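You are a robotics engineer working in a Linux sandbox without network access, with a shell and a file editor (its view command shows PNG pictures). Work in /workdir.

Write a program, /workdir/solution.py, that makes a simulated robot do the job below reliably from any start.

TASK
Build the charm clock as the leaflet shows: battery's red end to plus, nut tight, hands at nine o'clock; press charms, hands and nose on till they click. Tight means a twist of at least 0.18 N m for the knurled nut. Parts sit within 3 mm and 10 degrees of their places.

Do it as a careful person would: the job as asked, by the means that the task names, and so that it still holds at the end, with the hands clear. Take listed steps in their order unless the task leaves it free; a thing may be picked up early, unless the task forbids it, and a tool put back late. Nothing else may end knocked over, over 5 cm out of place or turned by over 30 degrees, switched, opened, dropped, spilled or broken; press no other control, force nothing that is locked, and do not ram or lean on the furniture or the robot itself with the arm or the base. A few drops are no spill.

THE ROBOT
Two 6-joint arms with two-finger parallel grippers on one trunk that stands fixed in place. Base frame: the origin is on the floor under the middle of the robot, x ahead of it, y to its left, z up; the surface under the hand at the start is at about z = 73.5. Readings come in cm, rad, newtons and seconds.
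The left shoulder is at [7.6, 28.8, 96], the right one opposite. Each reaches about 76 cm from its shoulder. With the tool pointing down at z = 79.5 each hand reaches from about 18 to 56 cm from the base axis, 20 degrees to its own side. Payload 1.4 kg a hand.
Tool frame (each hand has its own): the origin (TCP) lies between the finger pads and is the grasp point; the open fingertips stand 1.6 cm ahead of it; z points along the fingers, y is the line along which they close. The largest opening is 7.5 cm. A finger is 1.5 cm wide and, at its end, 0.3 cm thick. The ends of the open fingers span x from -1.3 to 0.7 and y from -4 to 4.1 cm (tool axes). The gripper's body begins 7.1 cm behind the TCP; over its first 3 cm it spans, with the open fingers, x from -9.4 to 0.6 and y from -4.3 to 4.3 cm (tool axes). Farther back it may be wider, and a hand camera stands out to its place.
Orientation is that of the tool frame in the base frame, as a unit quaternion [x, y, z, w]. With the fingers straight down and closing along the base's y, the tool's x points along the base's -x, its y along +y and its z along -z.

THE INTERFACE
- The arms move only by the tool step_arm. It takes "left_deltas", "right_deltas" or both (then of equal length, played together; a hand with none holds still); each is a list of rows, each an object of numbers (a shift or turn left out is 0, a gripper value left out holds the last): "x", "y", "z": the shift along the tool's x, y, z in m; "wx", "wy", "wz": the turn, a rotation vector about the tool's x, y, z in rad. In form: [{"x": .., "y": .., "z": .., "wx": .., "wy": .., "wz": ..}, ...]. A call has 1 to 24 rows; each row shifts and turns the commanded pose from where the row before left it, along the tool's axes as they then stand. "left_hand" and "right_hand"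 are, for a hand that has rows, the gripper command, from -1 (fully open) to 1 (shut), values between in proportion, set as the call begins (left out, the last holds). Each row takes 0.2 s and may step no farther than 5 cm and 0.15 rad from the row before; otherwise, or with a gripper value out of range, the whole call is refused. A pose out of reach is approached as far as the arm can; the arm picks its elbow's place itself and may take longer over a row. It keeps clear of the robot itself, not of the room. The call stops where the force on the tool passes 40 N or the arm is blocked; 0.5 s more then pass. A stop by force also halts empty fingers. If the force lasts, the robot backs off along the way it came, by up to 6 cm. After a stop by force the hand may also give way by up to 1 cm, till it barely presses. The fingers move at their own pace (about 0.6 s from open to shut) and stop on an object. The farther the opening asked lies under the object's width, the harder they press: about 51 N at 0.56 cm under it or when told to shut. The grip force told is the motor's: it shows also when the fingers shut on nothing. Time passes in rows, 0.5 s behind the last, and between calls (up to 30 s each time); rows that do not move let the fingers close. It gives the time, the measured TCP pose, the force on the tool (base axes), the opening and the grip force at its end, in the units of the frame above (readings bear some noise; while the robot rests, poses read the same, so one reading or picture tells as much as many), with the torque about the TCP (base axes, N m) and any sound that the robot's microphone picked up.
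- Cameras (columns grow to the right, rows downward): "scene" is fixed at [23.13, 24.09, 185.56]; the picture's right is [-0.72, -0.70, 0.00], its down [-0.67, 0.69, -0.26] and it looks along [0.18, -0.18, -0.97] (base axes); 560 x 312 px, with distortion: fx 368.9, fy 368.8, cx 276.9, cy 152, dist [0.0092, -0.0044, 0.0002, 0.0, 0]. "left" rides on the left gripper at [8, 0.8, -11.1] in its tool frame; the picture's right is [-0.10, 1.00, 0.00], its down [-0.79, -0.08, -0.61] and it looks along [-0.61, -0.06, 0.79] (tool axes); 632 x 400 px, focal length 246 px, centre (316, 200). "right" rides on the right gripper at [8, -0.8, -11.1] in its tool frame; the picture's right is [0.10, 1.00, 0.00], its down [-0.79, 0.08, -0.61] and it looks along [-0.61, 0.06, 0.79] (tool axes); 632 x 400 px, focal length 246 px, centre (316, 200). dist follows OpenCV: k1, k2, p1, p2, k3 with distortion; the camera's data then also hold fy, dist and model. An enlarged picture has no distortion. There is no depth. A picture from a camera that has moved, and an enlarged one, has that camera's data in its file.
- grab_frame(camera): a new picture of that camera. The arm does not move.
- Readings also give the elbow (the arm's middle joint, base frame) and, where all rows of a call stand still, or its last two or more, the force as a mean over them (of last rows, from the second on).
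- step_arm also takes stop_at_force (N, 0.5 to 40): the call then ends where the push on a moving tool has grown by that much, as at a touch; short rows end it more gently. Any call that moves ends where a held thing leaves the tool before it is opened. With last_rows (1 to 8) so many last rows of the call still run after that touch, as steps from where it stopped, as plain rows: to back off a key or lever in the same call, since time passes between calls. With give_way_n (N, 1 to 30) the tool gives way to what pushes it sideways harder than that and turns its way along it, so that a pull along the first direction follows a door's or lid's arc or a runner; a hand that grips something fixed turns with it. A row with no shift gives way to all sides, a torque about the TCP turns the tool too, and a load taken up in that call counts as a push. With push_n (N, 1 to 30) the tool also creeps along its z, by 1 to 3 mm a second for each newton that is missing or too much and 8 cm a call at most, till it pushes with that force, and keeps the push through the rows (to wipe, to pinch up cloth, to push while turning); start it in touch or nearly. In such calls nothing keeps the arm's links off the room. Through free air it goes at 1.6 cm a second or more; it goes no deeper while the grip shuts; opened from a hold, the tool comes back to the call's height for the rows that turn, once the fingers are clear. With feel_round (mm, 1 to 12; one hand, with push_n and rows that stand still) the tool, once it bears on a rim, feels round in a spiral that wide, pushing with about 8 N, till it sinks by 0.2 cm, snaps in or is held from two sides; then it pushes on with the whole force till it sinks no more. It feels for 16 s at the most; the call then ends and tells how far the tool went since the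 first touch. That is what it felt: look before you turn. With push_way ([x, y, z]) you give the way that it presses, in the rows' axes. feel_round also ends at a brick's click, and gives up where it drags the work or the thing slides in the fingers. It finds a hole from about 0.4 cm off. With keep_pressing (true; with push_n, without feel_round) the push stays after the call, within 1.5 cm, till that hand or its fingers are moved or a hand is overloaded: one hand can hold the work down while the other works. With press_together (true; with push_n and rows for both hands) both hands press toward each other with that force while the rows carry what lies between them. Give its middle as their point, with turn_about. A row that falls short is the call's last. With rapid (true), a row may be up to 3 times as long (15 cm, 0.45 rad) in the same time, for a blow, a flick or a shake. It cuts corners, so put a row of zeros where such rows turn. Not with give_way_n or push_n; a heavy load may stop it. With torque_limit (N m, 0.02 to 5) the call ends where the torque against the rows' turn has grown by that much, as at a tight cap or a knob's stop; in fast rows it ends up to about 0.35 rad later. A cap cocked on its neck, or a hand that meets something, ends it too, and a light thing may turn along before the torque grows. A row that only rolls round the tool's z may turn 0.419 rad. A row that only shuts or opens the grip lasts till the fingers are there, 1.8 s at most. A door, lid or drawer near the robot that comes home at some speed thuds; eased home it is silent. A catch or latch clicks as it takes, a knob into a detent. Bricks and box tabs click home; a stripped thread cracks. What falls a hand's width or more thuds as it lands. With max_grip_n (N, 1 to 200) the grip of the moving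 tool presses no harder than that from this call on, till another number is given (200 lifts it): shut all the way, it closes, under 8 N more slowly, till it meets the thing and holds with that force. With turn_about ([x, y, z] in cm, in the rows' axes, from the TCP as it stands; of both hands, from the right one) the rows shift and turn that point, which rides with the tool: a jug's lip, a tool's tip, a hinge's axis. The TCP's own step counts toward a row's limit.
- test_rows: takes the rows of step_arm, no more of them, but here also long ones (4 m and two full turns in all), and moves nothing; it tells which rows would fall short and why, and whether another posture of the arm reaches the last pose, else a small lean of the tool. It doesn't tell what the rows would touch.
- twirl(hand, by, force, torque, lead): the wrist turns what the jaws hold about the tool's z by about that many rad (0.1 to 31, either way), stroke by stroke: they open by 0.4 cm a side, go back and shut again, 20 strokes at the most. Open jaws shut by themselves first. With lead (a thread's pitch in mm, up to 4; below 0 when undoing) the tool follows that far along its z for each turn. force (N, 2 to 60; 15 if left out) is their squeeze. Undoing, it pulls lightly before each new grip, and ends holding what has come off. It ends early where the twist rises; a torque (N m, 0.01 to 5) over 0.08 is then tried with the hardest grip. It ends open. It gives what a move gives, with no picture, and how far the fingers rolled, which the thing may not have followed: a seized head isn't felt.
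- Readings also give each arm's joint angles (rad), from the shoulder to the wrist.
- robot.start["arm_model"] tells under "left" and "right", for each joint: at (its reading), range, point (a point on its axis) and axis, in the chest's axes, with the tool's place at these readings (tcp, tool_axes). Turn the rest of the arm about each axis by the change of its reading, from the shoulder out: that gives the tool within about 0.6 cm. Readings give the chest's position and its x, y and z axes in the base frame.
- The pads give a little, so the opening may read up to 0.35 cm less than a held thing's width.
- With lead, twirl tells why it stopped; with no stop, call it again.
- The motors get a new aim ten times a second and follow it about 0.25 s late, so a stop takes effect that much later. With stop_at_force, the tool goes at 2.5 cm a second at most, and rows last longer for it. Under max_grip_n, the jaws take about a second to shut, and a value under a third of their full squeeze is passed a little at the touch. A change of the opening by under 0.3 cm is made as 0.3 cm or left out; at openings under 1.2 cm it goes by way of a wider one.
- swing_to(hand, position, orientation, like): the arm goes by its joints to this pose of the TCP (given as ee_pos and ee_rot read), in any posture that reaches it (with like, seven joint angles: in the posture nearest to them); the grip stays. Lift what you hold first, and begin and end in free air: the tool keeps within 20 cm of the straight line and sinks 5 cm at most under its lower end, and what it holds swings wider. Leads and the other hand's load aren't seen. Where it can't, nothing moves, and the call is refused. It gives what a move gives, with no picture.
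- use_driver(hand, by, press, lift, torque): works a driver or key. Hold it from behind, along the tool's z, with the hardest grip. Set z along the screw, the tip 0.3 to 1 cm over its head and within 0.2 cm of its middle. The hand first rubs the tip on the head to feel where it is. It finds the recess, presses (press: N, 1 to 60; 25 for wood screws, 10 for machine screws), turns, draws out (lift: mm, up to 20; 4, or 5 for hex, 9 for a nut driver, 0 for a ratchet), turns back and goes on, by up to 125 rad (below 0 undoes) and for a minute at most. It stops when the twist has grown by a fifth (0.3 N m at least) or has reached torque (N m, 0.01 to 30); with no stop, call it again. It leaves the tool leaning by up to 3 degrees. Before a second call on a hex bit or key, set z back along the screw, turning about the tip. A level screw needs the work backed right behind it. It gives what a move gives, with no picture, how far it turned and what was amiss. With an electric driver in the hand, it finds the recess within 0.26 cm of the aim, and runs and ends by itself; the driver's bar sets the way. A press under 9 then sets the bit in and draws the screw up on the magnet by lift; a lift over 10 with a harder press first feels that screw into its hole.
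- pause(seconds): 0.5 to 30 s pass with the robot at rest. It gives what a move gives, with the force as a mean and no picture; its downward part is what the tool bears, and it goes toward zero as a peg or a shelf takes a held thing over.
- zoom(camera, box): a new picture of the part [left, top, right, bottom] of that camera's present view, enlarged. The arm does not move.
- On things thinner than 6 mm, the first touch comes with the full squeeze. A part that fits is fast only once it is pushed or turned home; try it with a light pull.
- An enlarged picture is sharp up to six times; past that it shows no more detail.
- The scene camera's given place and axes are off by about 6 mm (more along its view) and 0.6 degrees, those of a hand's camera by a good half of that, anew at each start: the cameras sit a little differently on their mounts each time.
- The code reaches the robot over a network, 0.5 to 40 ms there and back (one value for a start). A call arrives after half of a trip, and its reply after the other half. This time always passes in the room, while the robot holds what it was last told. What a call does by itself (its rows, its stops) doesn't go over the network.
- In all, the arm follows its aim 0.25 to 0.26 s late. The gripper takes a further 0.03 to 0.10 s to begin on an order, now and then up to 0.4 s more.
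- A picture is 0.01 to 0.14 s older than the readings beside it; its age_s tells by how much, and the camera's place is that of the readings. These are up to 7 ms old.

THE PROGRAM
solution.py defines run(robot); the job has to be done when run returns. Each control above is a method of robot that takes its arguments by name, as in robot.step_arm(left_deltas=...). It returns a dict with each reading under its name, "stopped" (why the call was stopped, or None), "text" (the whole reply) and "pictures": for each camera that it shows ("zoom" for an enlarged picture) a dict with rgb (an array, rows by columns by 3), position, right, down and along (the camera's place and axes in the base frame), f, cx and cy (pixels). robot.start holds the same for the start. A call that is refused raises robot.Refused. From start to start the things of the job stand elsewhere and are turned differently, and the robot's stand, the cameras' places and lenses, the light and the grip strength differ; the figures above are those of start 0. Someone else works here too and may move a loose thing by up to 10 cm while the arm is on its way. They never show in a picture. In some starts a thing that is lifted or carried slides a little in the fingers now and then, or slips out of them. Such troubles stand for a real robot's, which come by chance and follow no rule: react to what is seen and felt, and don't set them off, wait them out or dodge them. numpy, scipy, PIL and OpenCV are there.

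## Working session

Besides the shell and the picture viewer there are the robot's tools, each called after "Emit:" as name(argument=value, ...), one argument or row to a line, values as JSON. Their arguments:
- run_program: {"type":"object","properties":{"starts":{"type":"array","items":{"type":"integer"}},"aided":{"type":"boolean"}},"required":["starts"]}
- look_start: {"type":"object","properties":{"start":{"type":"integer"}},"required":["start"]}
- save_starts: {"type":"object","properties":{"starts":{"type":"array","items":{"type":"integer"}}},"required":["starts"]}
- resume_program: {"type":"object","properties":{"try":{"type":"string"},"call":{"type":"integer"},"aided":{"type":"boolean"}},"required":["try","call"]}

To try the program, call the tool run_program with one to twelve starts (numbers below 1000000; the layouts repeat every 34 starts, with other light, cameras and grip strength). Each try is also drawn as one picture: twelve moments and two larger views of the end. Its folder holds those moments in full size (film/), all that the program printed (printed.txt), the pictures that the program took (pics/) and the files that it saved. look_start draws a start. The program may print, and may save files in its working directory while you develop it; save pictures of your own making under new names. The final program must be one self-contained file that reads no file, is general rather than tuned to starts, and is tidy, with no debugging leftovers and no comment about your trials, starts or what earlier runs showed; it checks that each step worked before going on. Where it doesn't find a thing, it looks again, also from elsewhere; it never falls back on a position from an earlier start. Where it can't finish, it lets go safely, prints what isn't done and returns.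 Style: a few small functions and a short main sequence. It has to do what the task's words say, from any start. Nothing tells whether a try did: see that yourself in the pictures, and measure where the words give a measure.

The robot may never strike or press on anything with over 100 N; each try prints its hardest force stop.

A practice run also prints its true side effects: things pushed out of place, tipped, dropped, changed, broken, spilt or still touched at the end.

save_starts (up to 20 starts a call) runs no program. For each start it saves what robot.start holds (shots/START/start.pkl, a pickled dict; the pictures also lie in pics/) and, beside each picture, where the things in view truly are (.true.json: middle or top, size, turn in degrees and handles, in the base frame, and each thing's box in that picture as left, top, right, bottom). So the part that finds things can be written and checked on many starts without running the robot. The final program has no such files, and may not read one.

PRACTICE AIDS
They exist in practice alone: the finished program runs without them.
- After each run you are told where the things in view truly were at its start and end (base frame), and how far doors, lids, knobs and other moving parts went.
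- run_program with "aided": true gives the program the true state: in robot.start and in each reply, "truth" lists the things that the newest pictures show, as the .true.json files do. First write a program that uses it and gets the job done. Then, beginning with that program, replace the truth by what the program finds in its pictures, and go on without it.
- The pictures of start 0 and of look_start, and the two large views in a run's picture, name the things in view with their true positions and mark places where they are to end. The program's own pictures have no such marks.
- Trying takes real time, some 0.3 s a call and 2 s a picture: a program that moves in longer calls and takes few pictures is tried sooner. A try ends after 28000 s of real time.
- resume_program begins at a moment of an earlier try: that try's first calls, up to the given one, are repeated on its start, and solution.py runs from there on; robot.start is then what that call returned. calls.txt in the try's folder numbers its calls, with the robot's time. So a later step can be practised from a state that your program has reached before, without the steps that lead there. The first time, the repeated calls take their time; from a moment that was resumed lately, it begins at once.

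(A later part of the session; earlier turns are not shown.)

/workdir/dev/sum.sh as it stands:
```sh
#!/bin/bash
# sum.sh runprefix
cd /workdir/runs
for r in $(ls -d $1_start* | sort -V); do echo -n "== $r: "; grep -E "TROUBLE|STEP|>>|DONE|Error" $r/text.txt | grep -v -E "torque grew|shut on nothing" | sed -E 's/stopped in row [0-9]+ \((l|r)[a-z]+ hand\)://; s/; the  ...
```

Emit:
run_program(
  starts=[9,42,17,73,81,69,71,75,78,82,83,74],
  aided=true,
)

```text
start 9: the program ran to its end; ended at 2214 s after 1265 calls; force stops 0; side effects: none; picture: runs/040_start9/film.png
truly, at the start (base frame, cm): bear face dial middle [40.7, 32.2, 74.3], turned -78.0 degrees; clock battery middle [65.5, 18.1, 74.2], turned -157.0 degrees; knurled nut middle [63.7, -1.2, 73.9], turned 28.0 degrees; red bear charm middle [41.6, -27.3, 74.0], turned -100.0 degrees; pink heart charm middle [31.5, 1.8, 74.0], turned -105.0 degrees; gold star charm middle [53.6, -18.7, 74.0], turned -83.0 degrees; yellow bear charm middle [51.5, -26.3, 74.0], turned -98.0 degrees; gold star charm middle [42.6, -34.1, 74.0], turned -34.0 degrees; pink heart charm middle [58.4, -23.6, 74.0], turned -112.0 degrees; blue bear charm middle [37.5, -4.7, 74.0], turned -79.0 degrees; pink heart charm middle [39.7, -11.8, 74.0], turned -66.0 degrees; gold star charm middle [34.9, -20.8, 74.0], turned 40.0 degrees; green bear charm middle [57.9, -12.6, 74.0], turned 177.0 degrees; gold star charm middle [62.7, -31.3, 74.0], turned 78.0 degrees; pink heart charm middle [47.7, -15.3, 74.0], turned -89.0 degrees; hour hand middle [65.1, -11.5, 73.9], turned 13.0 degrees
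truly, at the end (base frame, cm): bear face dial middle [51.1, 4.5, 77.4], turned -94.0 degrees; clock battery middle [45.5, 4.9, 75.4], turned -94.0 degrees; knurled nut middle [51.1, 4.5, 78.7], turned 105.0 degrees; red bear charm middle [59.5, 3.9, 77.8], turned -94.0 degrees; pink heart charm middle [58.5, 8.1, 77.8], turned -94.0 degrees; gold star charm middle [55.6, 11.5, 77.8], turned 50.0 degrees; yellow bear charm middle [50.6, -3.8, 77.8], turned -94.0 degrees; gold star charm middle [46.4, -2.5, 77.8], turned 122.0 degrees; pink heart charm middle [57.9, -0.2, 77.8], turned -94.0 degrees; blue bear charm middle [42.9, 5.0, 77.8], turned -94.0 degrees; pink heart charm middle [44.2, 9.1, 77.8], turned -94.0 degrees; gold star charm middle [47.5, 12.1, 77.8], turned -22.0 degrees; green bear charm middle [51.8, 12.7, 77.8], turned -94.0 degrees; gold star charm middle [54.8, -2.8, 77.8], turned -23.0 degrees; pink heart charm middle [43.6, 0.8, 77.8], turned -94.0 degrees; hour hand middle [51.2, 6.2, 79.8], turned -94.0 degrees
DONE

start 42: the program ran to its end; ended at 1927 s after 1075 calls; force stops 0; side effects: none; picture: runs/040_start42/film.png
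truly, at the start (base frame, cm): bear face dial middle [42.0, 31.5, 74.3], turned 39.0 degrees; clock battery middle [61.0, 8.4, 74.2], turned 150.0 degrees; knurled nut middle [67.6, -6.3, 73.9], turned -16.0 degrees; red bear charm middle [45.7, -28.1, 74.0], turned 5.0 degrees; pink heart charm middle [51.8, -16.5, 74.0], turned -54.0 degrees; gold star charm middle [52.3, -27.3, 74.0], turned 81.0 degrees; yellow bear charm middle [30.5, -35.7, 74.0], turned 135.0 degrees; gold star charm middle [41.3, -37.9, 74.0], turned -64.0 degrees; pink heart charm middle [59.3, -27.8, 74.0], turned -116.0 degrees; blue bear charm middle [31.0, -22.6, 74.0], turned -107.0 degrees; pink heart charm middle [39.8, -17.8, 74.0], turned -116.0 degrees; gold star charm middle [40.8, -27.0, 74.0], turned -101.0 degrees; green bear charm middle [61.0, -3.8, 74.0], turned -42.0 degrees; gold star charm middle [57.0, -35.7, 74.0], turned -61.0 degrees; pink heart charm middle [46.5, -13.5, 74.0], turned -78.0 degrees; hour hand middle [62.4, -12.9, 73.9], turned 164.0 degrees
truly, at the end (base frame, cm): bear face dial middle [45.9, 0.1, 77.4], turned -91.0 degrees; clock battery middle [40.3, 0.2, 75.5], turned -90.0 degrees; knurled nut middle [45.9, 0.1, 78.7], turned -164.0 degrees; red bear charm middle [54.3, 0.0, 77.8], turned -91.0 degrees; pink heart charm middle [38.6, -4.0, 77.8], turned -91.0 degrees; gold star charm middle [50.1, -7.1, 77.8], turned -91.0 degrees; yellow bear charm middle [45.9, -8.2, 77.8], turned -90.0 degrees; gold star charm middle [50.2, 7.1, 77.8], turned -163.0 degrees; pink heart charm middle [53.0, -4.1, 77.8], turned -91.0 degrees; blue bear charm middle [37.7, 0.2, 77.8], turned -91.0 degrees; pink heart charm middle [53.1, 4.2, 77.8],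 turned -91.0 degrees; gold star charm middle [41.7, -7.2, 77.8], turned -162.0 degrees; green bear charm middle [46.1, 8.4, 77.8], turned -90.0 degrees; gold star charm middle [41.9, 7.5, 77.8], turned -19.0 degrees; pink heart charm middle [38.7, 4.3, 77.8], turned -91.0 degrees; hour hand middle [45.9, 1.9, 79.8], turned -90.0 degrees
DONE

start 17: the program ran to its end; ended at 2207 s after 1234 calls; force stops 0; side effects: none; picture: runs/040_start17/film.png
truly, at the start (base frame, cm): bear face dial middle [45.0, 33.2, 74.3], turned -39.0 degrees; clock battery middle [66.5, 14.5, 74.2], turned 98.0 degrees; knurled nut middle [65.3, 3.5, 73.9], turned -5.0 degrees; red bear charm middle [48.9, -28.9, 74.0], turned -73.0 degrees; pink heart charm middle [44.9, -14.9, 74.0], turned -68.0 degrees; gold star charm middle [55.8, -17.6, 74.0], turned -63.0 degrees; yellow bear charm middle [31.2, -39.4, 74.0], turned -36.0 degrees; gold star charm middle [35.2, -33.9, 74.0], turned -170.0 degrees; pink heart charm middle [44.0, -24.2, 74.0], turned -72.0 degrees; blue bear charm middle [34.4, -10.4, 74.0], turned -47.0 degrees; pink heart charm middle [59.6, -8.9, 74.0], turned -68.0 degrees; gold star charm middle [49.2, -20.3, 74.0], turned -164.0 degrees; green bear charm middle [65.2, -6.5, 74.0], turned 160.0 degrees; gold star charm middle [55.0, -30.6, 74.0], turned 73.0 degrees; pink heart charm middle [51.3, -12.4, 74.0], turned -115.0 degrees; hour hand middle [66.4, -15.5, 73.9], turned 70.0 degrees
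truly, at the end (base frame, cm): bear face dial middle [50.6, 5.2, 77.4], turned -91.0 degrees; knurled nut middle [50.6, 5.2, 78.7], turned -13.0 degrees; red bear charm middle [59.0, 5.1, 77.8], turned -91.0 degrees; pink heart charm middle [57.8, 9.3, 77.8], turned -90.0 degrees; gold star charm middle [54.7, -1.9, 77.8], turned -21.0 degrees; yellow bear charm middle [50.5, -3.1, 77.8], turned -90.0 degrees; gold star charm middle [46.4, 12.4, 77.8], turned 125.0 degrees; pink heart charm middle [43.3, 1.2, 77.8], turned -91.0 degrees; blue bear charm middle [42.4, 5.3, 77.8], turned -91.0 degrees; pink heart charm middle [43.4, 9.5, 77.8], turned -91.0 degrees; gold star charm middle [54.7, 12.3, 77.8], turned 125.0 degrees; green bear charm middle [50.8, 13.5, 77.8], turned -91.0 degrees; gold star charm middle [46.2, -2.0, 77.8], turned 125.0 degrees; pink heart charm middle [57.6, 1.0, 77.8], turned -90.0 degrees; hour hand middle [50.6, 7.0, 79.8], turned -91.0 degrees; minute hand middle [53.3, 5.2, 80.8], turned -91.0 degrees
DONE

start 73: the program ran to its end; ended at 2072 s after 1150 calls; force stops 0; side effects: none; picture: runs/040_start73/film.png
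truly, at the start (base frame, cm): bear face dial middle [44.0, 30.6, 74.3], turned 159.0 degrees; clock battery middle [69.5, 20.6, 74.2], turned 121.0 degrees; knurled nut middle [64.4, 6.7, 73.9], turned 28.0 degrees; red bear charm middle [38.7, -12.3, 74.0], turned -77.0 degrees; pink heart charm middle [45.3, -12.7, 74.0], turned -82.0 degrees; gold star charm middle [54.7, -19.0, 74.0], turned -149.0 degrees; yellow bear charm middle [56.4, -41.7, 74.0], turned 11.0 degrees; gold star charm middle [37.1, -29.8, 74.0], turned -123.0 degrees; pink heart charm middle [49.0, -22.3, 74.0], turned -74.0 degrees; blue bear charm middle [32.7, -10.4, 74.0], turned -104.0 degrees; pink heart charm middle [41.5, -18.8, 74.0], turned -95.0 degrees; gold star charm middle [37.4, -24.5, 74.0], turned -72.0 degrees; green bear charm middle [54.6, -9.5, 74.0], turned -9.0 degrees; gold star charm middle [41.1, -35.2, 74.0], turned 153.0 degrees; pink heart charm middle [49.8, -13.0, 74.0], turned -95.0 degrees; hour hand middle [63.9, -11.8, 73.9], turned 64.0 degrees
truly, at the end (base frame, cm): bear face dial middle [50.8, 4.8, 77.4], turned -91.0 degrees; clock battery middle [45.2, 4.9, 75.4], turned -90.0 degrees; knurled nut middle [50.8, 4.9, 78.7], turned -41.0 degrees; red bear charm middle [59.2, 4.7, 77.8], turned -92.0 degrees; pink heart charm middle [58.0, 8.9, 77.8], turned -91.0 degrees; gold star charm middle [55.1, 11.8, 77.8], turned -163.0 degrees; yellow bear charm middle [50.8, -3.5, 77.8], turned -89.0 degrees; gold star charm middle [46.5, -2.4, 77.8], turned 125.0 degrees; pink heart charm middle [57.9, 0.6, 77.8], turned -92.0 degrees; blue bear charm middle [42.6, 4.9, 77.8], turned -91.0 degrees; pink heart charm middle [43.6, 9.0, 77.8], turned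 -90.0 degrees; gold star charm middle [55.0, -2.4, 77.8], turned -91.0 degrees; green bear charm middle [51.0, 13.1, 77.8], turned -91.0 degrees; gold star charm middle [46.6, 12.0, 77.8], turned 125.0 degrees; pink heart charm middle [43.5, 0.7, 77.8], turned -92.0 degrees; hour hand middle [50.8, 6.6, 79.8], turned -91.0 degrees
DONE

start 81: the program ran to its end; ended at 1883 s after 1079 calls; force stops 0; side effects: none; picture: runs/040_start81/film.png
truly, at the start (base frame, cm): bear face dial middle [49.5, 49.3, 74.3], turned 106.0 degrees; clock battery middle [67.5, 31.6, 74.2], turned -6.0 degrees; knurled nut middle [67.4, 23.7, 73.9], turned -52.0 degrees; red bear charm middle [44.3, -1.2, 74.0], turned -95.0 degrees; pink heart charm middle [40.6, 5.1, 74.0], turned -101.0 degrees; gold star charm middle [66.5, -0.8, 74.0], turned -56.0 degrees; yellow bear charm middle [30.2, -7.6, 74.0], turned -60.0 degrees; gold star charm middle [34.9, -14.0, 74.0], turned -4.0 degrees; pink heart charm middle [61.3, -10.9, 74.0], turned -107.0 degrees; blue bear charm middle [38.8, -0.8, 74.0], turned -70.0 degrees; pink heart charm middle [48.3, -6.3, 74.0], turned -83.0 degrees; gold star charm middle [29.3, -1.8, 74.0], turned 134.0 degrees; green bear charm middle [70.8, 12.7, 74.0], turned -36.0 degrees; gold star charm middle [53.3, -20.0, 74.0], turned 177.0 degrees; pink heart charm middle [46.4, 5.8, 74.0], turned -79.0 degrees; hour hand middle [55.5, -1.1, 73.9], turned -168.0 degrees
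truly, at the end (base frame, cm): bear face dial middle [50.6, 19.8, 77.4], turned -91.0 degrees; clock battery middle [44.9, 19.9, 75.4], turned -91.0 degrees; knurled nut middle [50.5, 19.8, 78.7], turned -90.0 degrees; red bear charm middle [58.9, 19.7, 77.8], turned -90.0 degrees; pink heart charm middle [57.7, 23.9, 77.8], turned -89.0 degrees; gold star charm middle [46.3, 27.2, 77.8], turned 53.0 degrees; yellow bear charm middle [50.5, 11.5, 77.8], turned -91.0 degrees; gold star charm middle [54.6, 12.7, 77.8], turned -18.0 degrees; pink heart charm middle [43.3, 24.1, 77.8], turned -91.0 degrees; blue bear charm middle [42.3, 19.9, 77.8], turned -91.0 degrees; pink heart charm middle [43.2, 15.8, 77.8], turned -91.0 degrees; gold star charm middle [54.8, 27.1, 77.8], turned -19.0 degrees; green bear charm middle [50.7, 28.1, 77.8], turned -90.0 degrees; gold star charm middle [46.2, 12.8, 77.8], turned 53.0 degrees; pink heart charm middle [57.6, 15.6, 77.8], turned -91.0 degrees; hour hand middle [50.6, 21.5, 79.8], turned -91.0 degrees
DONE

start 69: the program ran to its end; ended at 1861 s after 1048 calls; force stops 0; side effects: none; picture: runs/040_start69/film.png
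truly, at the start (base frame, cm): bear face dial middle [46.5, 41.1, 74.3], turned -49.0 degrees; clock battery middle [70.0, 21.7, 74.2], turned -96.0 degrees; knurled nut middle [68.9, 11.7, 73.9], turned 171.0 degrees; red bear charm middle [44.0, -22.5, 74.0], turned -108.0 degrees; pink heart charm middle [43.5, -4.9, 74.0], turned -89.0 degrees; gold star charm middle [48.8, -4.9, 74.0], turned -90.0 degrees; yellow bear charm middle [35.8, -29.7, 74.0], turned -76.0 degrees; gold star charm middle [38.0, -15.2, 74.0], turned -177.0 degrees; pink heart charm middle [49.7, -19.5, 74.0], turned -104.0 degrees; blue bear charm middle [32.2, -1.2, 74.0], turned 17.0 degrees; pink heart charm middle [51.2, -10.9, 74.0], turned -90.0 degrees; gold star charm middle [45.0, -11.1, 74.0], turned -171.0 degrees; green bear charm middle [57.4, -5.8, 74.0], turned -115.0 degrees; gold star charm middle [51.1, -25.6, 74.0], turned -53.0 degrees; pink heart charm middle [38.3, -3.0, 74.0], turned -127.0 degrees; hour hand middle [66.9, -5.8, 73.9], turned -173.0 degrees
truly, at the end (base frame, cm): bear face dial middle [51.3, 10.0, 77.4], turned -89.0 degrees; clock battery middle [45.6, 10.0, 75.4], turned -89.0 degrees; knurled nut middle [51.2, 10.0, 78.7], turned -131.0 degrees; red bear charm middle [59.7, 10.1, 77.8], turned -89.0 degrees; pink heart charm middle [58.3, 14.2, 77.8], turned -89.0 degrees; gold star charm middle [47.1, 17.3, 77.8], turned -19.0 degrees; yellow bear charm middle [51.5, 1.7, 77.8], turned -90.0 degrees; gold star charm middle [55.4, 17.1, 77.8], turned -162.0 degrees; pink heart charm middle [44.0, 14.1, 77.8], turned -89.0 degrees; blue bear charm middle [43.1, 9.9, 77.8], turned -90.0 degrees; pink heart charm middle [44.1, 5.8,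 77.8], turned -90.0 degrees; gold star charm middle [55.5, 2.7, 77.8], turned -161.0 degrees; green bear charm middle [51.3, 18.3, 77.8], turned -89.0 degrees; gold star charm middle [47.2, 2.9, 77.8], turned -16.0 degrees; pink heart charm middle [58.4, 5.9, 77.8], turned -89.0 degrees; hour hand middle [51.2, 11.7, 79.8], turned -90.0 degrees
DONE

start 71: the program ran to its end; ended at 1242 s after 824 calls; force stops 0; side effects: none; picture: runs/040_start71/film.png
truly, at the start (base frame, cm): bear face dial middle [39.2, 40.4, 74.3], turned 64.0 degrees; clock battery middle [62.7, 23.1, 74.2], turned -101.0 degrees; knurled nut middle [60.8, 6.5, 73.9], turned 164.0 degrees; red bear charm middle [42.0, -23.2, 74.0], turned 114.0 degrees; pink heart charm middle [33.2, 2.9, 74.0], turned -98.0 degrees; gold star charm middle [38.5, -4.2, 74.0], turned -87.0 degrees; yellow bear charm middle [22.4, -22.2, 74.0], turned 41.0 degrees; gold star charm middle [32.8, -29.1, 74.0], turned -158.0 degrees; pink heart charm middle [47.7, -24.1, 74.0], turned -92.0 degrees; blue bear charm middle [28.7, -2.2, 74.0], turned -97.0 degrees; pink heart charm middle [40.1, -12.1, 74.0], turned -78.0 degrees; gold star charm middle [45.3, -8.9, 74.0], turned -114.0 degrees; green bear charm middle [58.8, -5.4, 74.0], turned -74.0 degrees; gold star charm middle [46.9, -31.5, 74.0], turned 112.0 degrees; pink heart charm middle [53.7, -3.3, 74.0], turned -121.0 degrees; hour hand middle [67.1, -9.2, 73.9], turned -98.0 degrees
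truly, at the end (base frame, cm): bear face dial middle [39.2, 40.4, 74.3], turned 64.0 degrees; clock battery middle [15.6, 14.6, 74.2], turned -100.0 degrees; knurled nut middle [60.8, 6.5, 73.9], turned 164.0 degrees; red bear charm middle [42.0, -23.2, 74.0], turned 114.0 degrees; pink heart charm middle [33.2, 2.9, 74.0], turned -98.0 degrees; gold star charm middle [38.5, -4.2, 74.0], turned -87.0 degrees; yellow bear charm middle [22.4, -22.2, 74.0], turned 41.0 degrees; gold star charm middle [32.8, -29.1, 74.0], turned -158.0 degrees; pink heart charm middle [47.7, -24.1, 74.0], turned -92.0 degrees; blue bear charm middle [28.7, -2.2, 74.0], turned -97.0 degrees; pink heart charm middle [40.1, -12.1, 74.0], turned -78.0 degrees; gold star charm middle [45.3, -8.9, 74.0], turned -114.0 degrees; green bear charm middle [58.8, -5.4, 74.0], turned -74.0 degrees; gold star charm middle [46.9, -31.5, 74.0], turned 112.0 degrees; pink heart charm middle [53.7, -3.3, 74.0], turned -121.0 degrees; hour hand middle [67.1, -9.2, 73.9], turned -98.0 degrees
<run_path>.Trouble: no battery is to be seen within reach

start 75: the program ran to its end; ended at 2311 s after 1354 calls; force stops 0; side effects: none; picture: runs/040_start75/film.png
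truly, at the start (base frame, cm): bear face dial middle [51.6, 49.2, 74.3], turned 116.0 degrees; clock battery middle [62.3, 25.7, 74.2], turned 124.0 degrees; knurled nut middle [62.2, 3.6, 73.9], turned -43.0 degrees; red bear charm middle [33.0, -16.2, 74.0], turned -13.0 degrees; pink heart charm middle [38.1, 1.0, 74.0], turned -118.0 degrees; gold star charm middle [38.1, -5.2, 74.0], turned -114.0 degrees; yellow bear charm middle [26.0, -22.9, 74.0], turned -177.0 degrees; gold star charm middle [33.8, -26.7, 74.0], turned -109.0 degrees; pink heart charm middle [49.2, -17.8, 74.0], turned -69.0 degrees; blue bear charm middle [27.4, 4.1, 74.0], turned -113.0 degrees; pink heart charm middle [42.6, -11.3, 74.0], turned -77.0 degrees; gold star charm middle [29.4, -8.6, 74.0], turned -8.0 degrees; green bear charm middle [53.0, -0.6, 74.0], turned 65.0 degrees; gold star charm middle [41.3, -27.7, 74.0], turned 143.0 degrees; pink heart charm middle [44.6, -1.3, 74.0], turned -58.0 degrees; hour hand middle [48.6, -11.5, 73.9], turned -24.0 degrees
truly, at the end (base frame, cm): bear face dial middle [45.3, 15.1, 77.4], turned -93.0 degrees; knurled nut middle [45.3, 15.1, 78.7], turned -154.0 degrees; red bear charm middle [53.7, 14.7, 77.8], turned -93.0 degrees; pink heart charm middle [52.6, 19.0, 77.8], turned -93.0 degrees; gold star charm middle [49.7, 22.0, 77.8], turned 123.0 degrees; yellow bear charm middle [45.0, 6.8, 77.8], turned -92.0 degrees; gold star charm middle [41.5, 22.4, 77.8], turned -165.0 degrees; pink heart charm middle [38.2, 19.6, 77.8], turned -92.0 degrees; blue bear charm middle [37.1, 15.5, 77.8], turned -93.0 degrees; pink heart charm middle [37.9, 11.3, 77.8], turned -93.0 degrees; gold star charm middle [49.0, 7.7, 77.8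], turned 123.0 degrees; green bear charm middle [45.8, 23.4, 77.8], turned -93.0 degrees; gold star charm middle [41.0, 8.2, 77.8], turned -93.0 degrees; pink heart charm middle [52.2, 10.7, 77.8], turned -92.0 degrees; hour hand middle [45.4, 16.8, 79.8], turned -93.0 degrees; minute hand middle [48.1, 15.0, 80.8], turned -93.0 degrees
DONE

start 78: the program ran to its end; ended at 2070 s after 1163 calls; force stops 4, the hardest at 45 N; side effects: none; picture: runs/040_start78/film.png
truly, at the start (base frame, cm): bear face dial middle [29.9, 36.4, 74.3], turned 115.0 degrees; clock battery middle [58.2, 24.6, 74.2], turned 118.0 degrees; knurled nut middle [64.7, 18.5, 73.9], turned 148.0 degrees; red bear charm middle [30.9, -13.3, 74.0], turned 90.0 degrees; pink heart charm middle [37.1, -8.6, 74.0], turned -121.0 degrees; gold star charm middle [62.4, -2.6, 74.0], turned 153.0 degrees; yellow bear charm middle [30.3, -27.2, 74.0], turned 56.0 degrees; gold star charm middle [38.0, -29.7, 74.0], turned -63.0 degrees; pink heart charm middle [52.3, -18.0, 74.0], turned -84.0 degrees; blue bear charm middle [31.0, -3.9, 74.0], turned -63.0 degrees; pink heart charm middle [41.8, -13.4, 74.0], turned -94.0 degrees; gold star charm middle [44.9, -24.4, 74.0], turned 161.0 degrees; green bear charm middle [62.1, 6.6, 74.0], turned -78.0 degrees; gold star charm middle [48.1, -32.7, 74.0], turned 57.0 degrees; pink heart charm middle [49.0, -3.5, 74.0], turned -65.0 degrees; hour hand middle [54.3, -11.5, 73.9], turned 173.0 degrees
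truly, at the end (base frame, cm): bear face dial middle [25.8, 8.0, 77.4], turned -137.0 degrees; knurled nut middle [25.8, 8.0, 78.7], turned 52.0 degrees; red bear charm middle [31.5, 1.9, 77.8], turned -136.0 degrees; pink heart charm middle [33.6, 5.6, 77.8], turned -137.0 degrees; gold star charm middle [62.4, -2.6, 74.0], turned 153.0 degrees; gold star charm middle [38.0, -29.7, 74.0], turned -63.0 degrees; pink heart charm middle [27.6, 0.0, 77.8], turned -136.0 degrees; pink heart charm middle [39.8, -1.6, 74.0], turned -91.0 degrees; gold star charm middle [44.9, -24.4, 74.0], turned 161.0 degrees; green bear charm middle [31.9, 13.6, 77.8], turned -137.0 degrees; gold star charm middle [48.1, -32.7, 74.0], turned 57.0 degrees; pink heart charm middle [49.0, -3.5, 74.0], turned -65.0 degrees; nose cap middle [47.4, -9.2, 74.2], turned -168.0 degrees; green clasp tin middle [28.8, 87.4, 75.2], turned -90.0 degrees
<run_path>.Trouble: the clock has moved

start 82: the program ran to its end; ended at 1882 s after 1081 calls; force stops 0; side effects: none; picture: runs/040_start82/film.png
truly, at the start (base frame, cm): bear face dial middle [43.2, 29.6, 74.3], turned 31.0 degrees; clock battery middle [64.2, 3.3, 74.2], turned 172.0 degrees; knurled nut middle [63.8, -2.3, 73.9], turned 154.0 degrees; red bear charm middle [33.9, -28.9, 74.0], turned -112.0 degrees; pink heart charm middle [39.7, -18.3, 74.0], turned -121.0 degrees; gold star charm middle [56.1, -21.7, 74.0], turned -70.0 degrees; yellow bear charm middle [29.2, -38.0, 74.0], turned 146.0 degrees; gold star charm middle [55.9, -36.8, 74.0], turned -40.0 degrees; pink heart charm middle [53.4, -28.6, 74.0], turned -56.0 degrees; blue bear charm middle [49.5, -17.5, 74.0], turned -110.0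 degrees; pink heart charm middle [48.3, -23.4, 74.0], turned -117.0 degrees; gold star charm middle [42.1, -25.4, 74.0], turned 133.0 degrees; green bear charm middle [56.9, -14.4, 74.0], turned -178.0 degrees; gold star charm middle [59.0, -31.1, 74.0], turned 157.0 degrees; pink heart charm middle [37.6, -12.6, 74.0], turned -75.0 degrees; hour hand middle [64.8, -12.7, 73.9], turned -159.0 degrees
truly, at the end (base frame, cm): bear face dial middle [45.4, -0.1, 77.4], turned -92.0 degrees; knurled nut middle [45.5, -0.1, 78.7], turned 80.0 degrees; red bear charm middle [53.8, -0.3, 77.8], turned -91.0 degrees; pink heart charm middle [38.1, -4.0, 77.8], turned -89.0 degrees; gold star charm middle [41.1, -7.0, 77.8], turned -20.0 degrees; yellow bear charm middle [45.3, -8.4, 77.8], turned -92.0 degrees; gold star charm middle [49.6, 7.1, 77.8], turned 53.0 degrees; pink heart charm middle [52.6, 3.9, 77.8], turned -91.0 degrees; blue bear charm middle [37.2, 0.1, 77.8], turned -92.0 degrees; pink heart charm middle [52.4, -4.4, 77.8], turned -92.0 degrees; gold star charm middle [49.4, -7.2, 77.8], turned -19.0 degrees; green bear charm middle [45.7, 8.2, 77.8], turned -92.0 degrees; gold star charm middle [41.4, 7.3, 77.8], turned 53.0 degrees; pink heart charm middle [38.3, 4.3, 77.8], turned -91.0 degrees; hour hand middle [45.5, 1.7, 79.8], turned -92.0 degrees; minute hand middle [48.2, -0.1, 80.8], turned -92.0 degrees
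DONE

start 83: the program ran to its end; ended at 1934 s after 1124 calls; force stops 0; side effects: none; picture: runs/040_start83/film.png
truly, at the start (base frame, cm): bear face dial middle [36.8, 48.8, 74.3], turned 143.0 degrees; clock battery middle [61.2, 31.9, 74.2], turned 171.0 degrees; knurled nut middle [66.2, 15.3, 73.9], turned -150.0 degrees; red bear charm middle [43.6, -14.3, 74.0], turned 4.0 degrees; pink heart charm middle [33.0, 4.2, 74.0], turned -104.0 degrees; gold star charm middle [52.9, -4.7, 74.0], turned 117.0 degrees; yellow bear charm middle [28.1, -4.2, 74.0], turned -29.0 degrees; gold star charm middle [42.9, -20.7, 74.0], turned 62.0 degrees; pink heart charm middle [61.2, -0.7, 74.0], turned -82.0 degrees; blue bear charm middle [26.4, 8.3, 74.0], turned -69.0 degrees; pink heart charm middle [40.4, 4.5, 74.0], turned -105.0 degrees; gold star charm middle [36.2, -5.9, 74.0], turned -104.0 degrees; green bear charm middle [49.8, 5.4, 74.0], turned -155.0 degrees; gold star charm middle [50.5, -18.2, 74.0], turned 140.0 degrees; pink heart charm middle [44.9, 4.5, 74.0], turned -90.0 degrees; hour hand middle [57.3, 6.3, 73.9], turned 7.0 degrees
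truly, at the end (base frame, cm): bear face dial middle [45.4, 19.8, 77.4], turned -90.0 degrees; knurled nut middle [45.5, 19.8, 78.7], turned 83.0 degrees; red bear charm middle [53.8, 19.8, 77.8], turned -91.0 degrees; pink heart charm middle [52.5, 15.6, 77.8], turned -91.0 degrees; gold star charm middle [41.1, 12.5, 77.8], turned 125.0 degrees; yellow bear charm middle [45.5, 11.5, 77.8], turned -90.0 degrees; gold star charm middle [49.6, 12.7, 77.8], turned -17.0 degrees; pink heart charm middle [38.2, 24.0, 77.8], turned -90.0 degrees; blue bear charm middle [37.2, 19.8, 77.8], turned -90.0 degrees; pink heart charm middle [52.5, 23.9, 77.8], turned -89.0 degrees; gold star charm middle [49.6, 26.8, 77.8], turned -162.0 degrees; green bear charm middle [45.5, 28.1, 77.8], turned -90.0 degrees; gold star charm middle [41.3, 27.1, 77.8], turned -19.0 degrees; pink heart charm middle [38.1, 15.7, 77.8], turned -90.0 degrees; hour hand middle [45.4, 21.5, 79.8], turned -90.0 degrees; minute hand middle [48.2, 19.8, 80.8], turned -90.0 degrees
DONE

start 74: the program ran to its end; ended at 1904 s after 1064 calls; force stops 0; side effects: none; picture: runs/040_start74/film.png
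truly, at the start (base frame, cm): bear face dial middle [51.1, 36.4, 74.3], turned -6.0 degrees; clock battery middle [57.8, 14.8, 74.2], turned -92.0 degrees; knurled nut middle [67.6, 1.9, 73.9], turned 70.0 degrees; red bear charm middle [39.9, -26.8, 74.0], turned -73.0 degrees; pink heart charm middle [39.0, -10.2, 74.0], turned -57.0 degrees; gold star charm middle [55.8, -8.4, 74.0], turned -96.0 degrees; yellow bear charm middle [24.1, -25.7, 74.0], turned 122.0 degrees; gold star charm middle [39.3, -38.5, 74.0], turned -101.0 degrees; pink heart charm middle [53.2, -26.6, 74.0], turned -66.0 degrees; blue bear charm middle [21.7, -2.3, 74.0], turned -152.0 degrees; pink heart charm middle [46.6, -19.4, 74.0], turned -83.0 degrees; gold star charm middle [30.8, -26.2, 74.0], turned -46.0 degrees; green bear charm middle [62.3, 0.5, 74.0], turned -163.0 degrees; gold star charm middle [56.4, -33.5, 74.0], turned 25.0 degrees; pink heart charm middle [43.7, -13.3, 74.0], turned -80.0 degrees; hour hand middle [61.7, -5.8, 73.9], turned 97.0 degrees
truly, at the end (base frame, cm): bear face dial middle [45.4, 5.2, 77.4], turned -91.0 degrees; clock battery middle [39.8, 5.3, 75.4], turned -91.0 degrees; knurled nut middle [45.4, 5.2, 78.7], turned -36.0 degrees; red bear charm middle [53.7, 5.0, 77.8], turned -91.0 degrees; pink heart charm middle [52.5, 9.2, 77.8], turned -90.0 degrees; gold star charm middle [41.5, 12.4, 77.8], turned -91.0 degrees; yellow bear charm middle [45.3, -3.1, 77.8], turned -91.0 degrees; gold star charm middle [41.1, -2.1, 77.8], turned -163.0 degrees; pink heart charm middle [52.4, 0.9, 77.8], turned -92.0 degrees; blue bear charm middle [37.1, 5.3, 77.8], turned -91.0 degrees; pink heart charm middle [38.2, 9.4, 77.8], turned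 -90.0 degrees; gold star charm middle [49.7, 12.4, 77.8], turned -19.0 degrees; green bear charm middle [45.6, 13.5, 77.8], turned -91.0 degrees; gold star charm middle [49.5, -2.1, 77.8], turned -91.0 degrees; pink heart charm middle [38.0, 1.1, 77.8], turned -92.0 degrees; hour hand middle [45.4, 6.9, 79.8], turned -91.0 degrees
DONE
```

```bash
cd /workdir; dev/sum.sh 040 | cut -c1-1500
```

```text
== 040_start9: [104]bat [149]dia [183]nut [472]gre [523]blu [549]yel [587]red [632]hea [679]hea {[700] >> the arm was blocked} [706]hea [732]hea [795]sta [892]sta {[946] >> the arm was blocked} {[994] >> the arm was blocked} {[996] TROUBLE the star does not go on} [1048]sta [1086]sta [1132]hou [1198]min [1227]nos {[1264] DONE} 
== 040_start17: [129]bat [182]dia [211]nut [397]gre [485]blu [524]yel [551]red [640]hea {[652] >> the held thing left the tool} [751]hea [789]hea [828]hea [875]sta [921]sta [980]sta [1025]sta [1084]hou [1146]min [1195]nos {[1232] DONE} 
== 040_start42: [102]bat [152]dia [198]nut [417]gre [458]blu [485]yel [521]red [548]hea [589]hea [641]hea [706]hea [750]sta [856]sta [887]sta [915]sta [958]hou [988]min [1034]nos {[1073] DONE} 
== 040_start69: [99]bat [142]dia [170]nut [369]gre [445]blu [491]yel [519]red [573]hea [600]hea [625]hea [661]hea [722]sta [755]sta [792]sta [871]sta [913]hou [962]min [1023]nos {[1047] DONE} 
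== 040_start71: [82]bat {[111] >> the held thing left the tool} {[226] TROUBLE no battery is to be seen within reach} {[325] TROUBLE no battery is to be seen within reach} {[424] TROUBLE no battery is to be seen within reach} {[523] TROUBLE no battery is to be seen within reach} {[622] TROUBLE no battery is to be seen within reach} {[722] TROUBLE no battery is to be seen within reach} {[822] TROUBLE no battery is to be seen within reach} 
== 040_start73: [124]bat [175]dia [205]nut [437]gre [484]blu [526]yel [570]red [629]hea [664]hea [691]hea [730]hea [767]sta [858]sta [886]sta [914]sta [1009]hou [1063]min [1124]nos {[1149] DONE} 
== 040_start74: [107]bat [154]dia [186]nut [375]gre [436]blu [479]yel [533]red [578]hea [626]hea [666]hea [693]hea [751]sta [807]sta [853]sta [880]sta [956]hou [1006]min [1036]nos {[1062] DONE} 
== 040_start75: [80]bat {[116] >> the held thing left the tool} [149]dia [179]nut {[234] >> the held thing left the tool} [448]gre [503]blu {[578] TROUBLE the blue bear has slid too deep between the fi} [614]yel [731]red [777]hea [815]hea [850]hea [884]hea [933]sta [1028]sta [1056]sta [1089]sta [1137]hou [1203]min {[1234] >> the held thing left the tool} [1302]nos {[1353] DONE} 
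== 040_start78: [120]bat [164]dia [219]nut [450]gre [506]blu [533]yel [580]red {[673] TROUBLE the clock has moved} {[678] TROUBLE the red bear cannot be set down} {[683] >> the force on the tool passed its limit at 45 N } {[683] TROUBLE the red bear cannot be set down} {[688] >> the force on the tool passed its limit at 42 N } {[688] TROUBLE the red bear cannot be set down} {[693] >> the force on the tool passed its limit at 44 N } {[693] TROUBLE the red bear cannot be set down} {[698] >> the force on the tool passed its limit at 44 N } {[698] TROUBLE the red bear cannot be set down} [796]hea [835]hea [861]hea {[876] TROUBLE the clock has moved} {[928] TROUBLE the clock has moved} {[978] TROUBLE the clock has moved} {[1013] TROUBLE the clock has moved} {[1040] TROUBLE the clock has moved} {[1066] TROUBLE the clock has moved} {[1109] TROUBLE the clock has moved} {[1153] TROUBLE the clock has moved} 
== 040_start81: [104]bat [147]dia [177]nut [383]gre [419]blu [456]yel [486]red [534]hea [561]hea [591]hea [617]hea [678]sta [706]sta [773]sta [832]sta [924]hou [1000]min [1052]nos {[1077] DONE} 
== 040_start82: [83]bat [139]dia [185]nut [426]gre [473]blu [533]yel [610]red [636]hea [662]hea [691]hea [729]hea [756]sta [795]sta [844]sta [926]sta [952]hou [1000]min [1055]nos {[1080] DONE} 
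== 040_start83: [81]bat [141]dia [173]nut {[192] >> the held thing left the tool} [396]gre [456]blu [503]yel [548]red [631]hea [703]hea [730]hea [760]hea [820]sta [846]sta [911]sta [944]sta [1018]hou [1047]min [1097]nos {[1122] DONE} 
```

```bash
cd /workdir; awk '/STEP 0/{p=1} p' runs/040_start71/text.txt | cut -c1-190 | head -50
```

```text
[82] STEP 0 battery
[82] route battery [62.74 22.99] 2.89 left [52. 28.] pitch 24.0 width 4.9
[85] hover battery 0.83 0.43 0.84 [0.02 0.15 0.01] -0.2 z -0.04
[88]    round 0.57 by reading [ 0.03 -0.04  0.02] seen [0.02 0.02 0.03]
[91] gripped 4.81 4.9 [ 0.08 -0.    0.04] 50.5
[92] held battery [0.55, 0.51, 0.54, 0.28, 0.5, 0.08, 0.51, 0.17, 0.16, 0.24] [-0.01 -0.02  0.06 -0.   -0.02 -0.09] 4.81
[92]    grasp error [ 0.01  0.04 -0.02] tips 0.28
[96] held battery [0.68] [-0.    0.04 -0.05 -0.   -0.23 -0.18] 4.81
[97] put [ 0.02 -0.13 -0.14] [-2.0, -0.6, 0.4]
[100] route battery [52.02 27.87] 0.02 left final pitch 6.0 width 1.38
[102] hover battery 0.86 0.45 0.86 [-0.03 -0.22 -0.18] 0.03 z -0.18
[105]    round 0.81 by reading [-0.2   0.03 -0.09] seen [-0.18  0.02 -0.1 ]
[108] gripped 1.29 1.38 [-0.18  0.06 -0.09] 56.0
[109] held battery [0.81] [ 0.   -0.02 -0.   -0.   -0.24  0.03] 1.29
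[109]    grasp error [-0.18  0.02 -0.1 ] tips 0.21
[111]    >> stopped in row 21 (left hand): the held thing left the tool; the commanded pose is now the measured one
[111] TROUBLE the left arm met something
[120] clock 0.82 [ 0.03  0.09  0.04  0.12 -0.09  0.16] z 0.04
[121] on clock battery 0.0 0.0 [7.5  0.   1.14] 0.0
[123] clock 0.92 [-0.01 -0.11 -0.02 -0.11  0.01 -0.1 ] z 0.02
[124] on clock battery 0.0 0.0 [7.5  0.   1.14] 0.0
[127] clock 0.92 [ 0.04 -0.06 -0.04 -0.04  0.06  0.01] z -0.02
[128] on clock battery 0.0 0.0 [ 7.5  -0.    1.14] 0.0
[130] clock 0.82 [-0.02  0.14  0.06  0.14 -0.09  0.06] z 0.04
[208] clock 0.82 [-0.05  0.05 -0.02  0.06  0.01 -0.02] z 0.01
[209] on clock battery 0.0 0.0 [7.5  0.   1.14] 0.0
[211] clock 0.91 [ 0.04 -0.2   0.02 -0.25  0.02 -0.09] z 0.03
[212] on clock battery 0.0 0.0 [7.5  0.   1.14] 0.0
[215] clock 0.92 [ 0.01  0.14 -0.01  0.17 -0.16 -0.23] z 0.02
[216] on clock battery 0.0 0.0 [ 7.5  -0.    1.14] 0.0
[219] clock 0.92 [-0.06 -0.05 -0.04 -0.13  0.2   0.14] z -0.02
[220] on clock battery 0.0 0.0 [7.5  0.   1.14] 0.0
[222] clock 0.93 [ 0.02 -0.06 -0.01  0.09 -0.06  0.21] z -0.03
[223] on clock battery 0.0 0.0 [ 7.5  -0.    1.14] 0.0
[225] clock 0.88 [ 0.01 -0.02  0.05 -0.23 -0.1   0.07] z 0.02
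[226] on clock battery 0.0 0.0 [7.5  0.   1.14] 0.0
[226] TROUBLE no battery is to be seen within reach
[229] clock 0.82 [-0.03  0.14 -0.07  0.23  0.23 -0.01] z -0.05
[307] clock 0.83 [ 0.01  0.03  0.09  0.1  -0.01 -0.05] z 0.04
[308] on clock battery 0.0 0.0 [7.5  0.   1.14] 0.0
[310] clock 0.92 [ 0.03 -0.13 -0.04 -0.15  0.03 -0.02] z -0.01
[311] on clock battery 0.0 0.0 [7.5  0.   1.14] 0.0
[314] clock 0.92 [ 0.03  0.06  0.03  0.02 -0.24 -0.41] z 0.02
[315] on clock battery 0.0 0.0 [7.5  0.   1.14] 0.0
[318] clock 0.92 [-0.06 -0.08 -0.07 -0.1   0.17  0.31] z -0.04
[319] on clock battery 0.0 0.0 [7.5  0.   1.14] 0.0
[321] clock 0.92 [ 0.02  0.02  0.02  0.15 -0.01  0.03] z -0.03
[322] on clock battery 0.0 0.0 [7.5  0.   1.14] 0.0
[324] clock 0.86 [ 0.   -0.09  0.04 -0.27 -0.22  0.16] z 0.01
[325] on clock battery 0.0 0.0 [7.5  0.   1.14] 0.0
```

```bash
cd /workdir; awk -F'[][]' '$2>=580 && $2<=800' runs/040_start78/text.txt | grep -v -E "down|near" | cut -c1-190 | head -120
```

```text
[580] truth [([46.3, 1.5, 77.8], [77.2, 78.3], -90.0, 0)] [46.36  1.42 77.19] -88.79
[580] SNAP yellow bear
[580] STEP 6 red bear
[580] route red bear [ 31.14 -13.68] 1.67 right [ 32. -16.] pitch 0.0 width 3.17
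[583] hover red bear 0.92 0.41 0.92 [ 0.08  0.15 -0.03] -0.22 z -0.09
[586]    round 0.9 by reading [ 0.05 -0.1  -0.14] seen [ 0.06 -0.08 -0.07]
[589] gripped 3.08 3.17 [ 0.34 -0.17 -0.03] 54.5
[590] held red bear [0.89] [ 0.02  0.29 -0.03  0.57 -0.   -0.3 ] 3.08
[590]    grasp error [-0.01 -0.34 -0.05] tips 0.54
[594] held red bear [0.93] [ 0.    0.03  0.05  0.09 -0.23  0.07] 3.08
[595] put [-0.09 -0.18 -0.12] [-1.3, -1.3, 3.6]
[598] route red bear [ 31.91 -16.18] 0.65 left final pitch 18.0 width 3.17
[603] hover red bear 0.91 0.36 0.91 [0.14 0.29 0.03] -0.24 z 0.03
[606]    round 0.78 by reading [-0.1   0.06 -0.02] seen [-0.02  0.1   0.02]
[609] gripped 3.1 3.17 [-0.04  0.2   0.02] 53.6
[610] held red bear [0.86] [ 0.   -0.05  0.06  0.08 -0.43 -0.11] 3.1
[610]    grasp error [ 0.   -0.05 -0.04] tips 0.56
[613] clock 0.97 [-0.09 -0.   -0.08  0.03  0.18  0.17] z -0.05
[614] held red bear [0.92] [ 0.02  0.05 -0.05  0.5  -0.17 -0.28] 3.1
[619]    touch [-2.9 -3.2  1.9 -0.2  0.5 -0.1] F [1.5, 0.7, 10.7] 
[620] clock 0.99 [ 0.04 -0.11 -0.06 -0.2  -0.11 -0.06] z -0.11
[620]    MISS red bear left aim [0. 0.] miss [-2.32  3.28  2.81] tips 0.61
[624] clock 0.99 [-0.06  0.13  0.05  0.19  0.05 -0.02] z -0.06
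[625] held red bear [0.82] [-0.    0.06 -0.05  0.52 -0.06 -0.03] 3.1
[629]    touch [ 0.7  1.8  1.3  0.7  0.2 -0.1] F [-1.8, 1.6, 10.2] 
[630] clock 0.98 [ 0.11 -0.14 -0.08 -0.23 -0.07 -0.12] z -0.14
[630]    MISS red bear left aim [ 1. -1.] miss [3.06 0.58 2.41] tips 0.66
[634] clock 0.98 [-0.08  0.26  0.13  0.33  0.06  0.12] z -0.01
[635] held red bear [0.85] [-0.   -0.01  0.01  0.11  0.07 -0.01] 3.1
[640]    touch [-0.9 -3.4  0.5 -0.3  0.4 -0. ] F [-1.9, 2.6, 8.3] 
[641] clock 0.99 [ 0.04 -0.15 -0.13 -0.3  -0.05 -0.06] z -0.14
[641]    MISS red bear left aim [ 0.   -1.29] miss [-2.16  1.32  2.25] tips 0.65
[645] clock 0.98 [-0.02  0.11  0.09  0.17  0.06 -0.01] z -0.05
[646] held red bear [0.84] [ 0.    0.01 -0.    0.1  -0.03 -0.1 ] 3.1
[651]    touch [ 2.3  2.2  1.2  0.5 -0.1 -0.3] F [-2.5, 1.4, 7.3] 
[652] clock 0.98 [-0.09 -0.07 -0.1  -0.07  0.18 -0.06] z -0.16
[652]    MISS red bear left aim [ 1.   -1.95] miss [ 2.87 -2.92  2.38] tips 0.66
[656] clock 0.99 [ 0.1   0.11  0.16  0.15 -0.16  0.19] z 0.0
[657] held red bear [0.86] [-0.   -0.01  0.01 -0.01  0.12  0.08] 3.1
[662]    touch [-0.8 -2.6  0.4 -0.5  0.5 -0.2] F [-1.2, 0.6, 8.8] 
[663] clock 0.99 [-0.05 -0.11 -0.16 -0.18 -0.01 -0.12] z -0.15
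[663]    MISS red bear left aim [ 0.   -0.95] miss [-1.63  0.38  2.22] tips 0.65
[664]    press 8 [-2.3, 1.8, 13.3] False
[665]    press 16 [-0.4, 0.6, 21.6] False
[666]    press 22 [-1.0, 1.5, 26.3] False
[670] clock 0.21 [ 0.07  0.16  0.27 -0.05 -0.2   0.3 ] z 0.12
[672] clock 0.22 [ 0.01  0.22  0.34 -0.05 -0.2   0.06] z 0.18
[673] TROUBLE the clock has moved
[677] held red bear [0.25, 0.65, 0.66, 0.65, 0.08, 0.11, 0.05, 0.07, 0.08, 0.1] [ 0.04  0.01 -0.03 -5.62 -3.12 -1.45] 3.1
[682] held red bear [0.73] [ 0.02  0.07  0.03 -0.31 -0.63  0.89] 3.13
[683]    >> stopped in row 11 (left hand): the force on the tool passed its limit at 45 N (the readings are from after the stop); the commanded pose is now the measured one
[687] held red bear [0.76] [ 0.   -0.01  0.12  0.16 -0.32  0.14] 3.13
[688]    >> stopped in row 7 (left hand): the force on the tool passed its limit at 42 N (the readings are from after the stop); the commanded pose is now the measured one
[692] held red bear [0.77] [ 0.01  0.01  0.09  0.04 -0.32  0.22] 3.13
[693]    >> stopped in row 7 (left hand): the force on the tool passed its limit at 44 N (the readings are from after the stop); the commanded pose is now the measured one
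[697] held red bear [0.77] [ 0.01 -0.04  0.13  0.04 -0.16  0.21] 3.13
[698]    >> stopped in row 9 (left hand): the force on the tool passed its limit at 44 N (the readings are from after the stop); the commanded pose is now the measured one
[702] held red bear [0.89] [-0.   -0.01  0.01  0.07 -0.07 -0.35] 3.13
[703] put [ 0.42 -0.35 -0.03] [-0.7, 2.2, 2.5]
[708] clock 0.0 [-0.01 -0.1   0.15 -0.05 -0.14  0.01] z -0.0
[710] clock 0.0 [ 0.07 -0.17  0.16 -0.05 -0.14  0.02] z 0.0
[712] large dial [0.47]
[714] clock 0.01 [-0.09 -0.13  0.16 -0.06 -0.13  0.03] z 0.01
[716] clock 0.01 [-0.09 -0.12  0.16 -0.06 -0.13  0.03] z 0.01
[718] large dial [0.42, 0.38]
[721] clock 0.01 [ 0.17 -0.09  0.14 -0.04 -0.13 -0.04] z -0.02
[723] clock 0.0 [ 0.03 -0.12  0.15 -0.05 -0.14 -0.02] z -0.0
[725] large dial [0.91]
[726] clock 0.96 [0.05 0.06 0.01 0.04 0.22 0.07] z 0.01
[726] route red bear [ 32.39 -16.28] 0.02 right final pitch 0.0 width 3.17
[730] hover red bear 0.99 0.5 0.13 [ 0.41 -0.39 -0.01] -0.03 z -0.01
[733]    round 0.98 by reading [ 0.03 -0.11 -0.03] seen [ 0.07 -0.15  0.04]
[736] gripped 3.13 3.17 [ 0.15 -0.25  0.07] 54.6
[737] held red bear [0.96] [ 0.   -0.1   0.02  0.14 -0.03 -0.13] 3.13
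[737]    grasp error [-0.01  0.27  0.02] tips 0.61
[740] clock 0.78 [ 0.13  0.09 -0.03 -0.13 -0.19  0.04] z -0.03
[741] held red bear [0.84] [-0.   -0.05 -0.09 -0.   -0.01 -0.28] 3.13
[745]    touch [-2.1 -0.1  1.5  0.2  0.6  0.1] F [-0.7, 2.1, 10.1] 
[746] clock 0.79 [ 0.05 -0.11 -0.06 -0.19 -0.13  0.09] z -0.08
[746]    MISS red bear right aim [0. 0.] miss [2.33 0.99 2.38] tips 0.7
[750] clock 0.75 [-0.08  0.13  0.09  0.14  0.14  0.2 ] z 0.01
[751] held red bear [0.82] [ 0.   -0.02 -0.03 -0.11 -0.06  0.09] 3.13
[756]    touch [ 2.7  0.8  0.9  0.4 -0.2  0.1] F [0.4, 1.2, 9.6] 
[757] clock 0.81 [ 0.05 -0.05 -0.09 -0.14 -0.11 -0.01] z -0.08
[757]    MISS red bear right aim [-1.  -0.5] miss [-0.83 -2.39  2.03] tips 0.73
[761] clock 0.77 [-0.04 -0.    0.07  0.09  0.13  0.05] z -0.01
[762] held red bear [0.8] [ 0.   -0.   -0.   -0.01 -0.02 -0.03] 3.13
[767]    touch [ 2.8  0.4  1.2  0.4 -0.5  0.2] F [-0.7, -0.1, 10.2] 
[768] clock 0.78 [ 0.07 -0.01 -0.07 -0.05 -0.16  0.1 ] z -0.09
[768]    MISS red bear right aim [-0.58  0.5 ] miss [-1.35 -1.91  1.99] tips 0.73
[772] clock 0.76 [-0.07  0.03  0.07  0.1   0.14  0.  ] z -0.01
[773] held red bear [0.83] [ 0.   -0.   -0.   -0.02 -0.01  0.02] 3.13
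[778]    touch [-4.7 -1.7  0.9  0.2  0.8 -0.2] F [-1.8, 1.1, 9.2] 
[779] clock 0.83 [ 0.04 -0.04 -0.09 -0.11 -0.14 -0.16] z -0.11
[779]    MISS red bear right aim [0.09 1.46] miss [2.81 4.57 2.06] tips 0.74
[783] clock 0.76 [-0.06  0.07  0.11  0.06  0.11  0.18] z 0.0
[784] held red bear [0.81] [ 0.    0.01  0.01  0.11 -0.02  0.09] 3.13
[787]    touch [ 0.8 -1.8 -0.3  0.2  0.1  0.3] F [1.0, 0.0, 5.2] 
[788] clock 0.81 [ 0.08 -0.09 -0.04 -0.11 -0.05 -0.18] z -0.04
[788]    MISS red bear right aim [-0.91  0.46] miss [-0.5   0.94  0.26] tips 0.73
[789]    press 8 [0.5, 1.7, 12.4] False
[790]    press 16 [1.2, -1.0, 19.2] True
[795] clock 0.85 [-0.06  0.04  0.12  0.07  0.04  0.01] z 0.08
[796] truth [([31.5, 1.9, 77.8], [77.2, 78.3], -136.0, 0)] [31.58  1.87 77.21] -136.57
[796] SNAP red bear
[796] STEP 7 heart
[796] route heart [37.37 -8.94] 0.02 right final pitch 6.0 width 2.4
[798] hover heart 0.92 0.42 0.92 [0.07 0.12 0.1 ] -0.31 z 0.07
```

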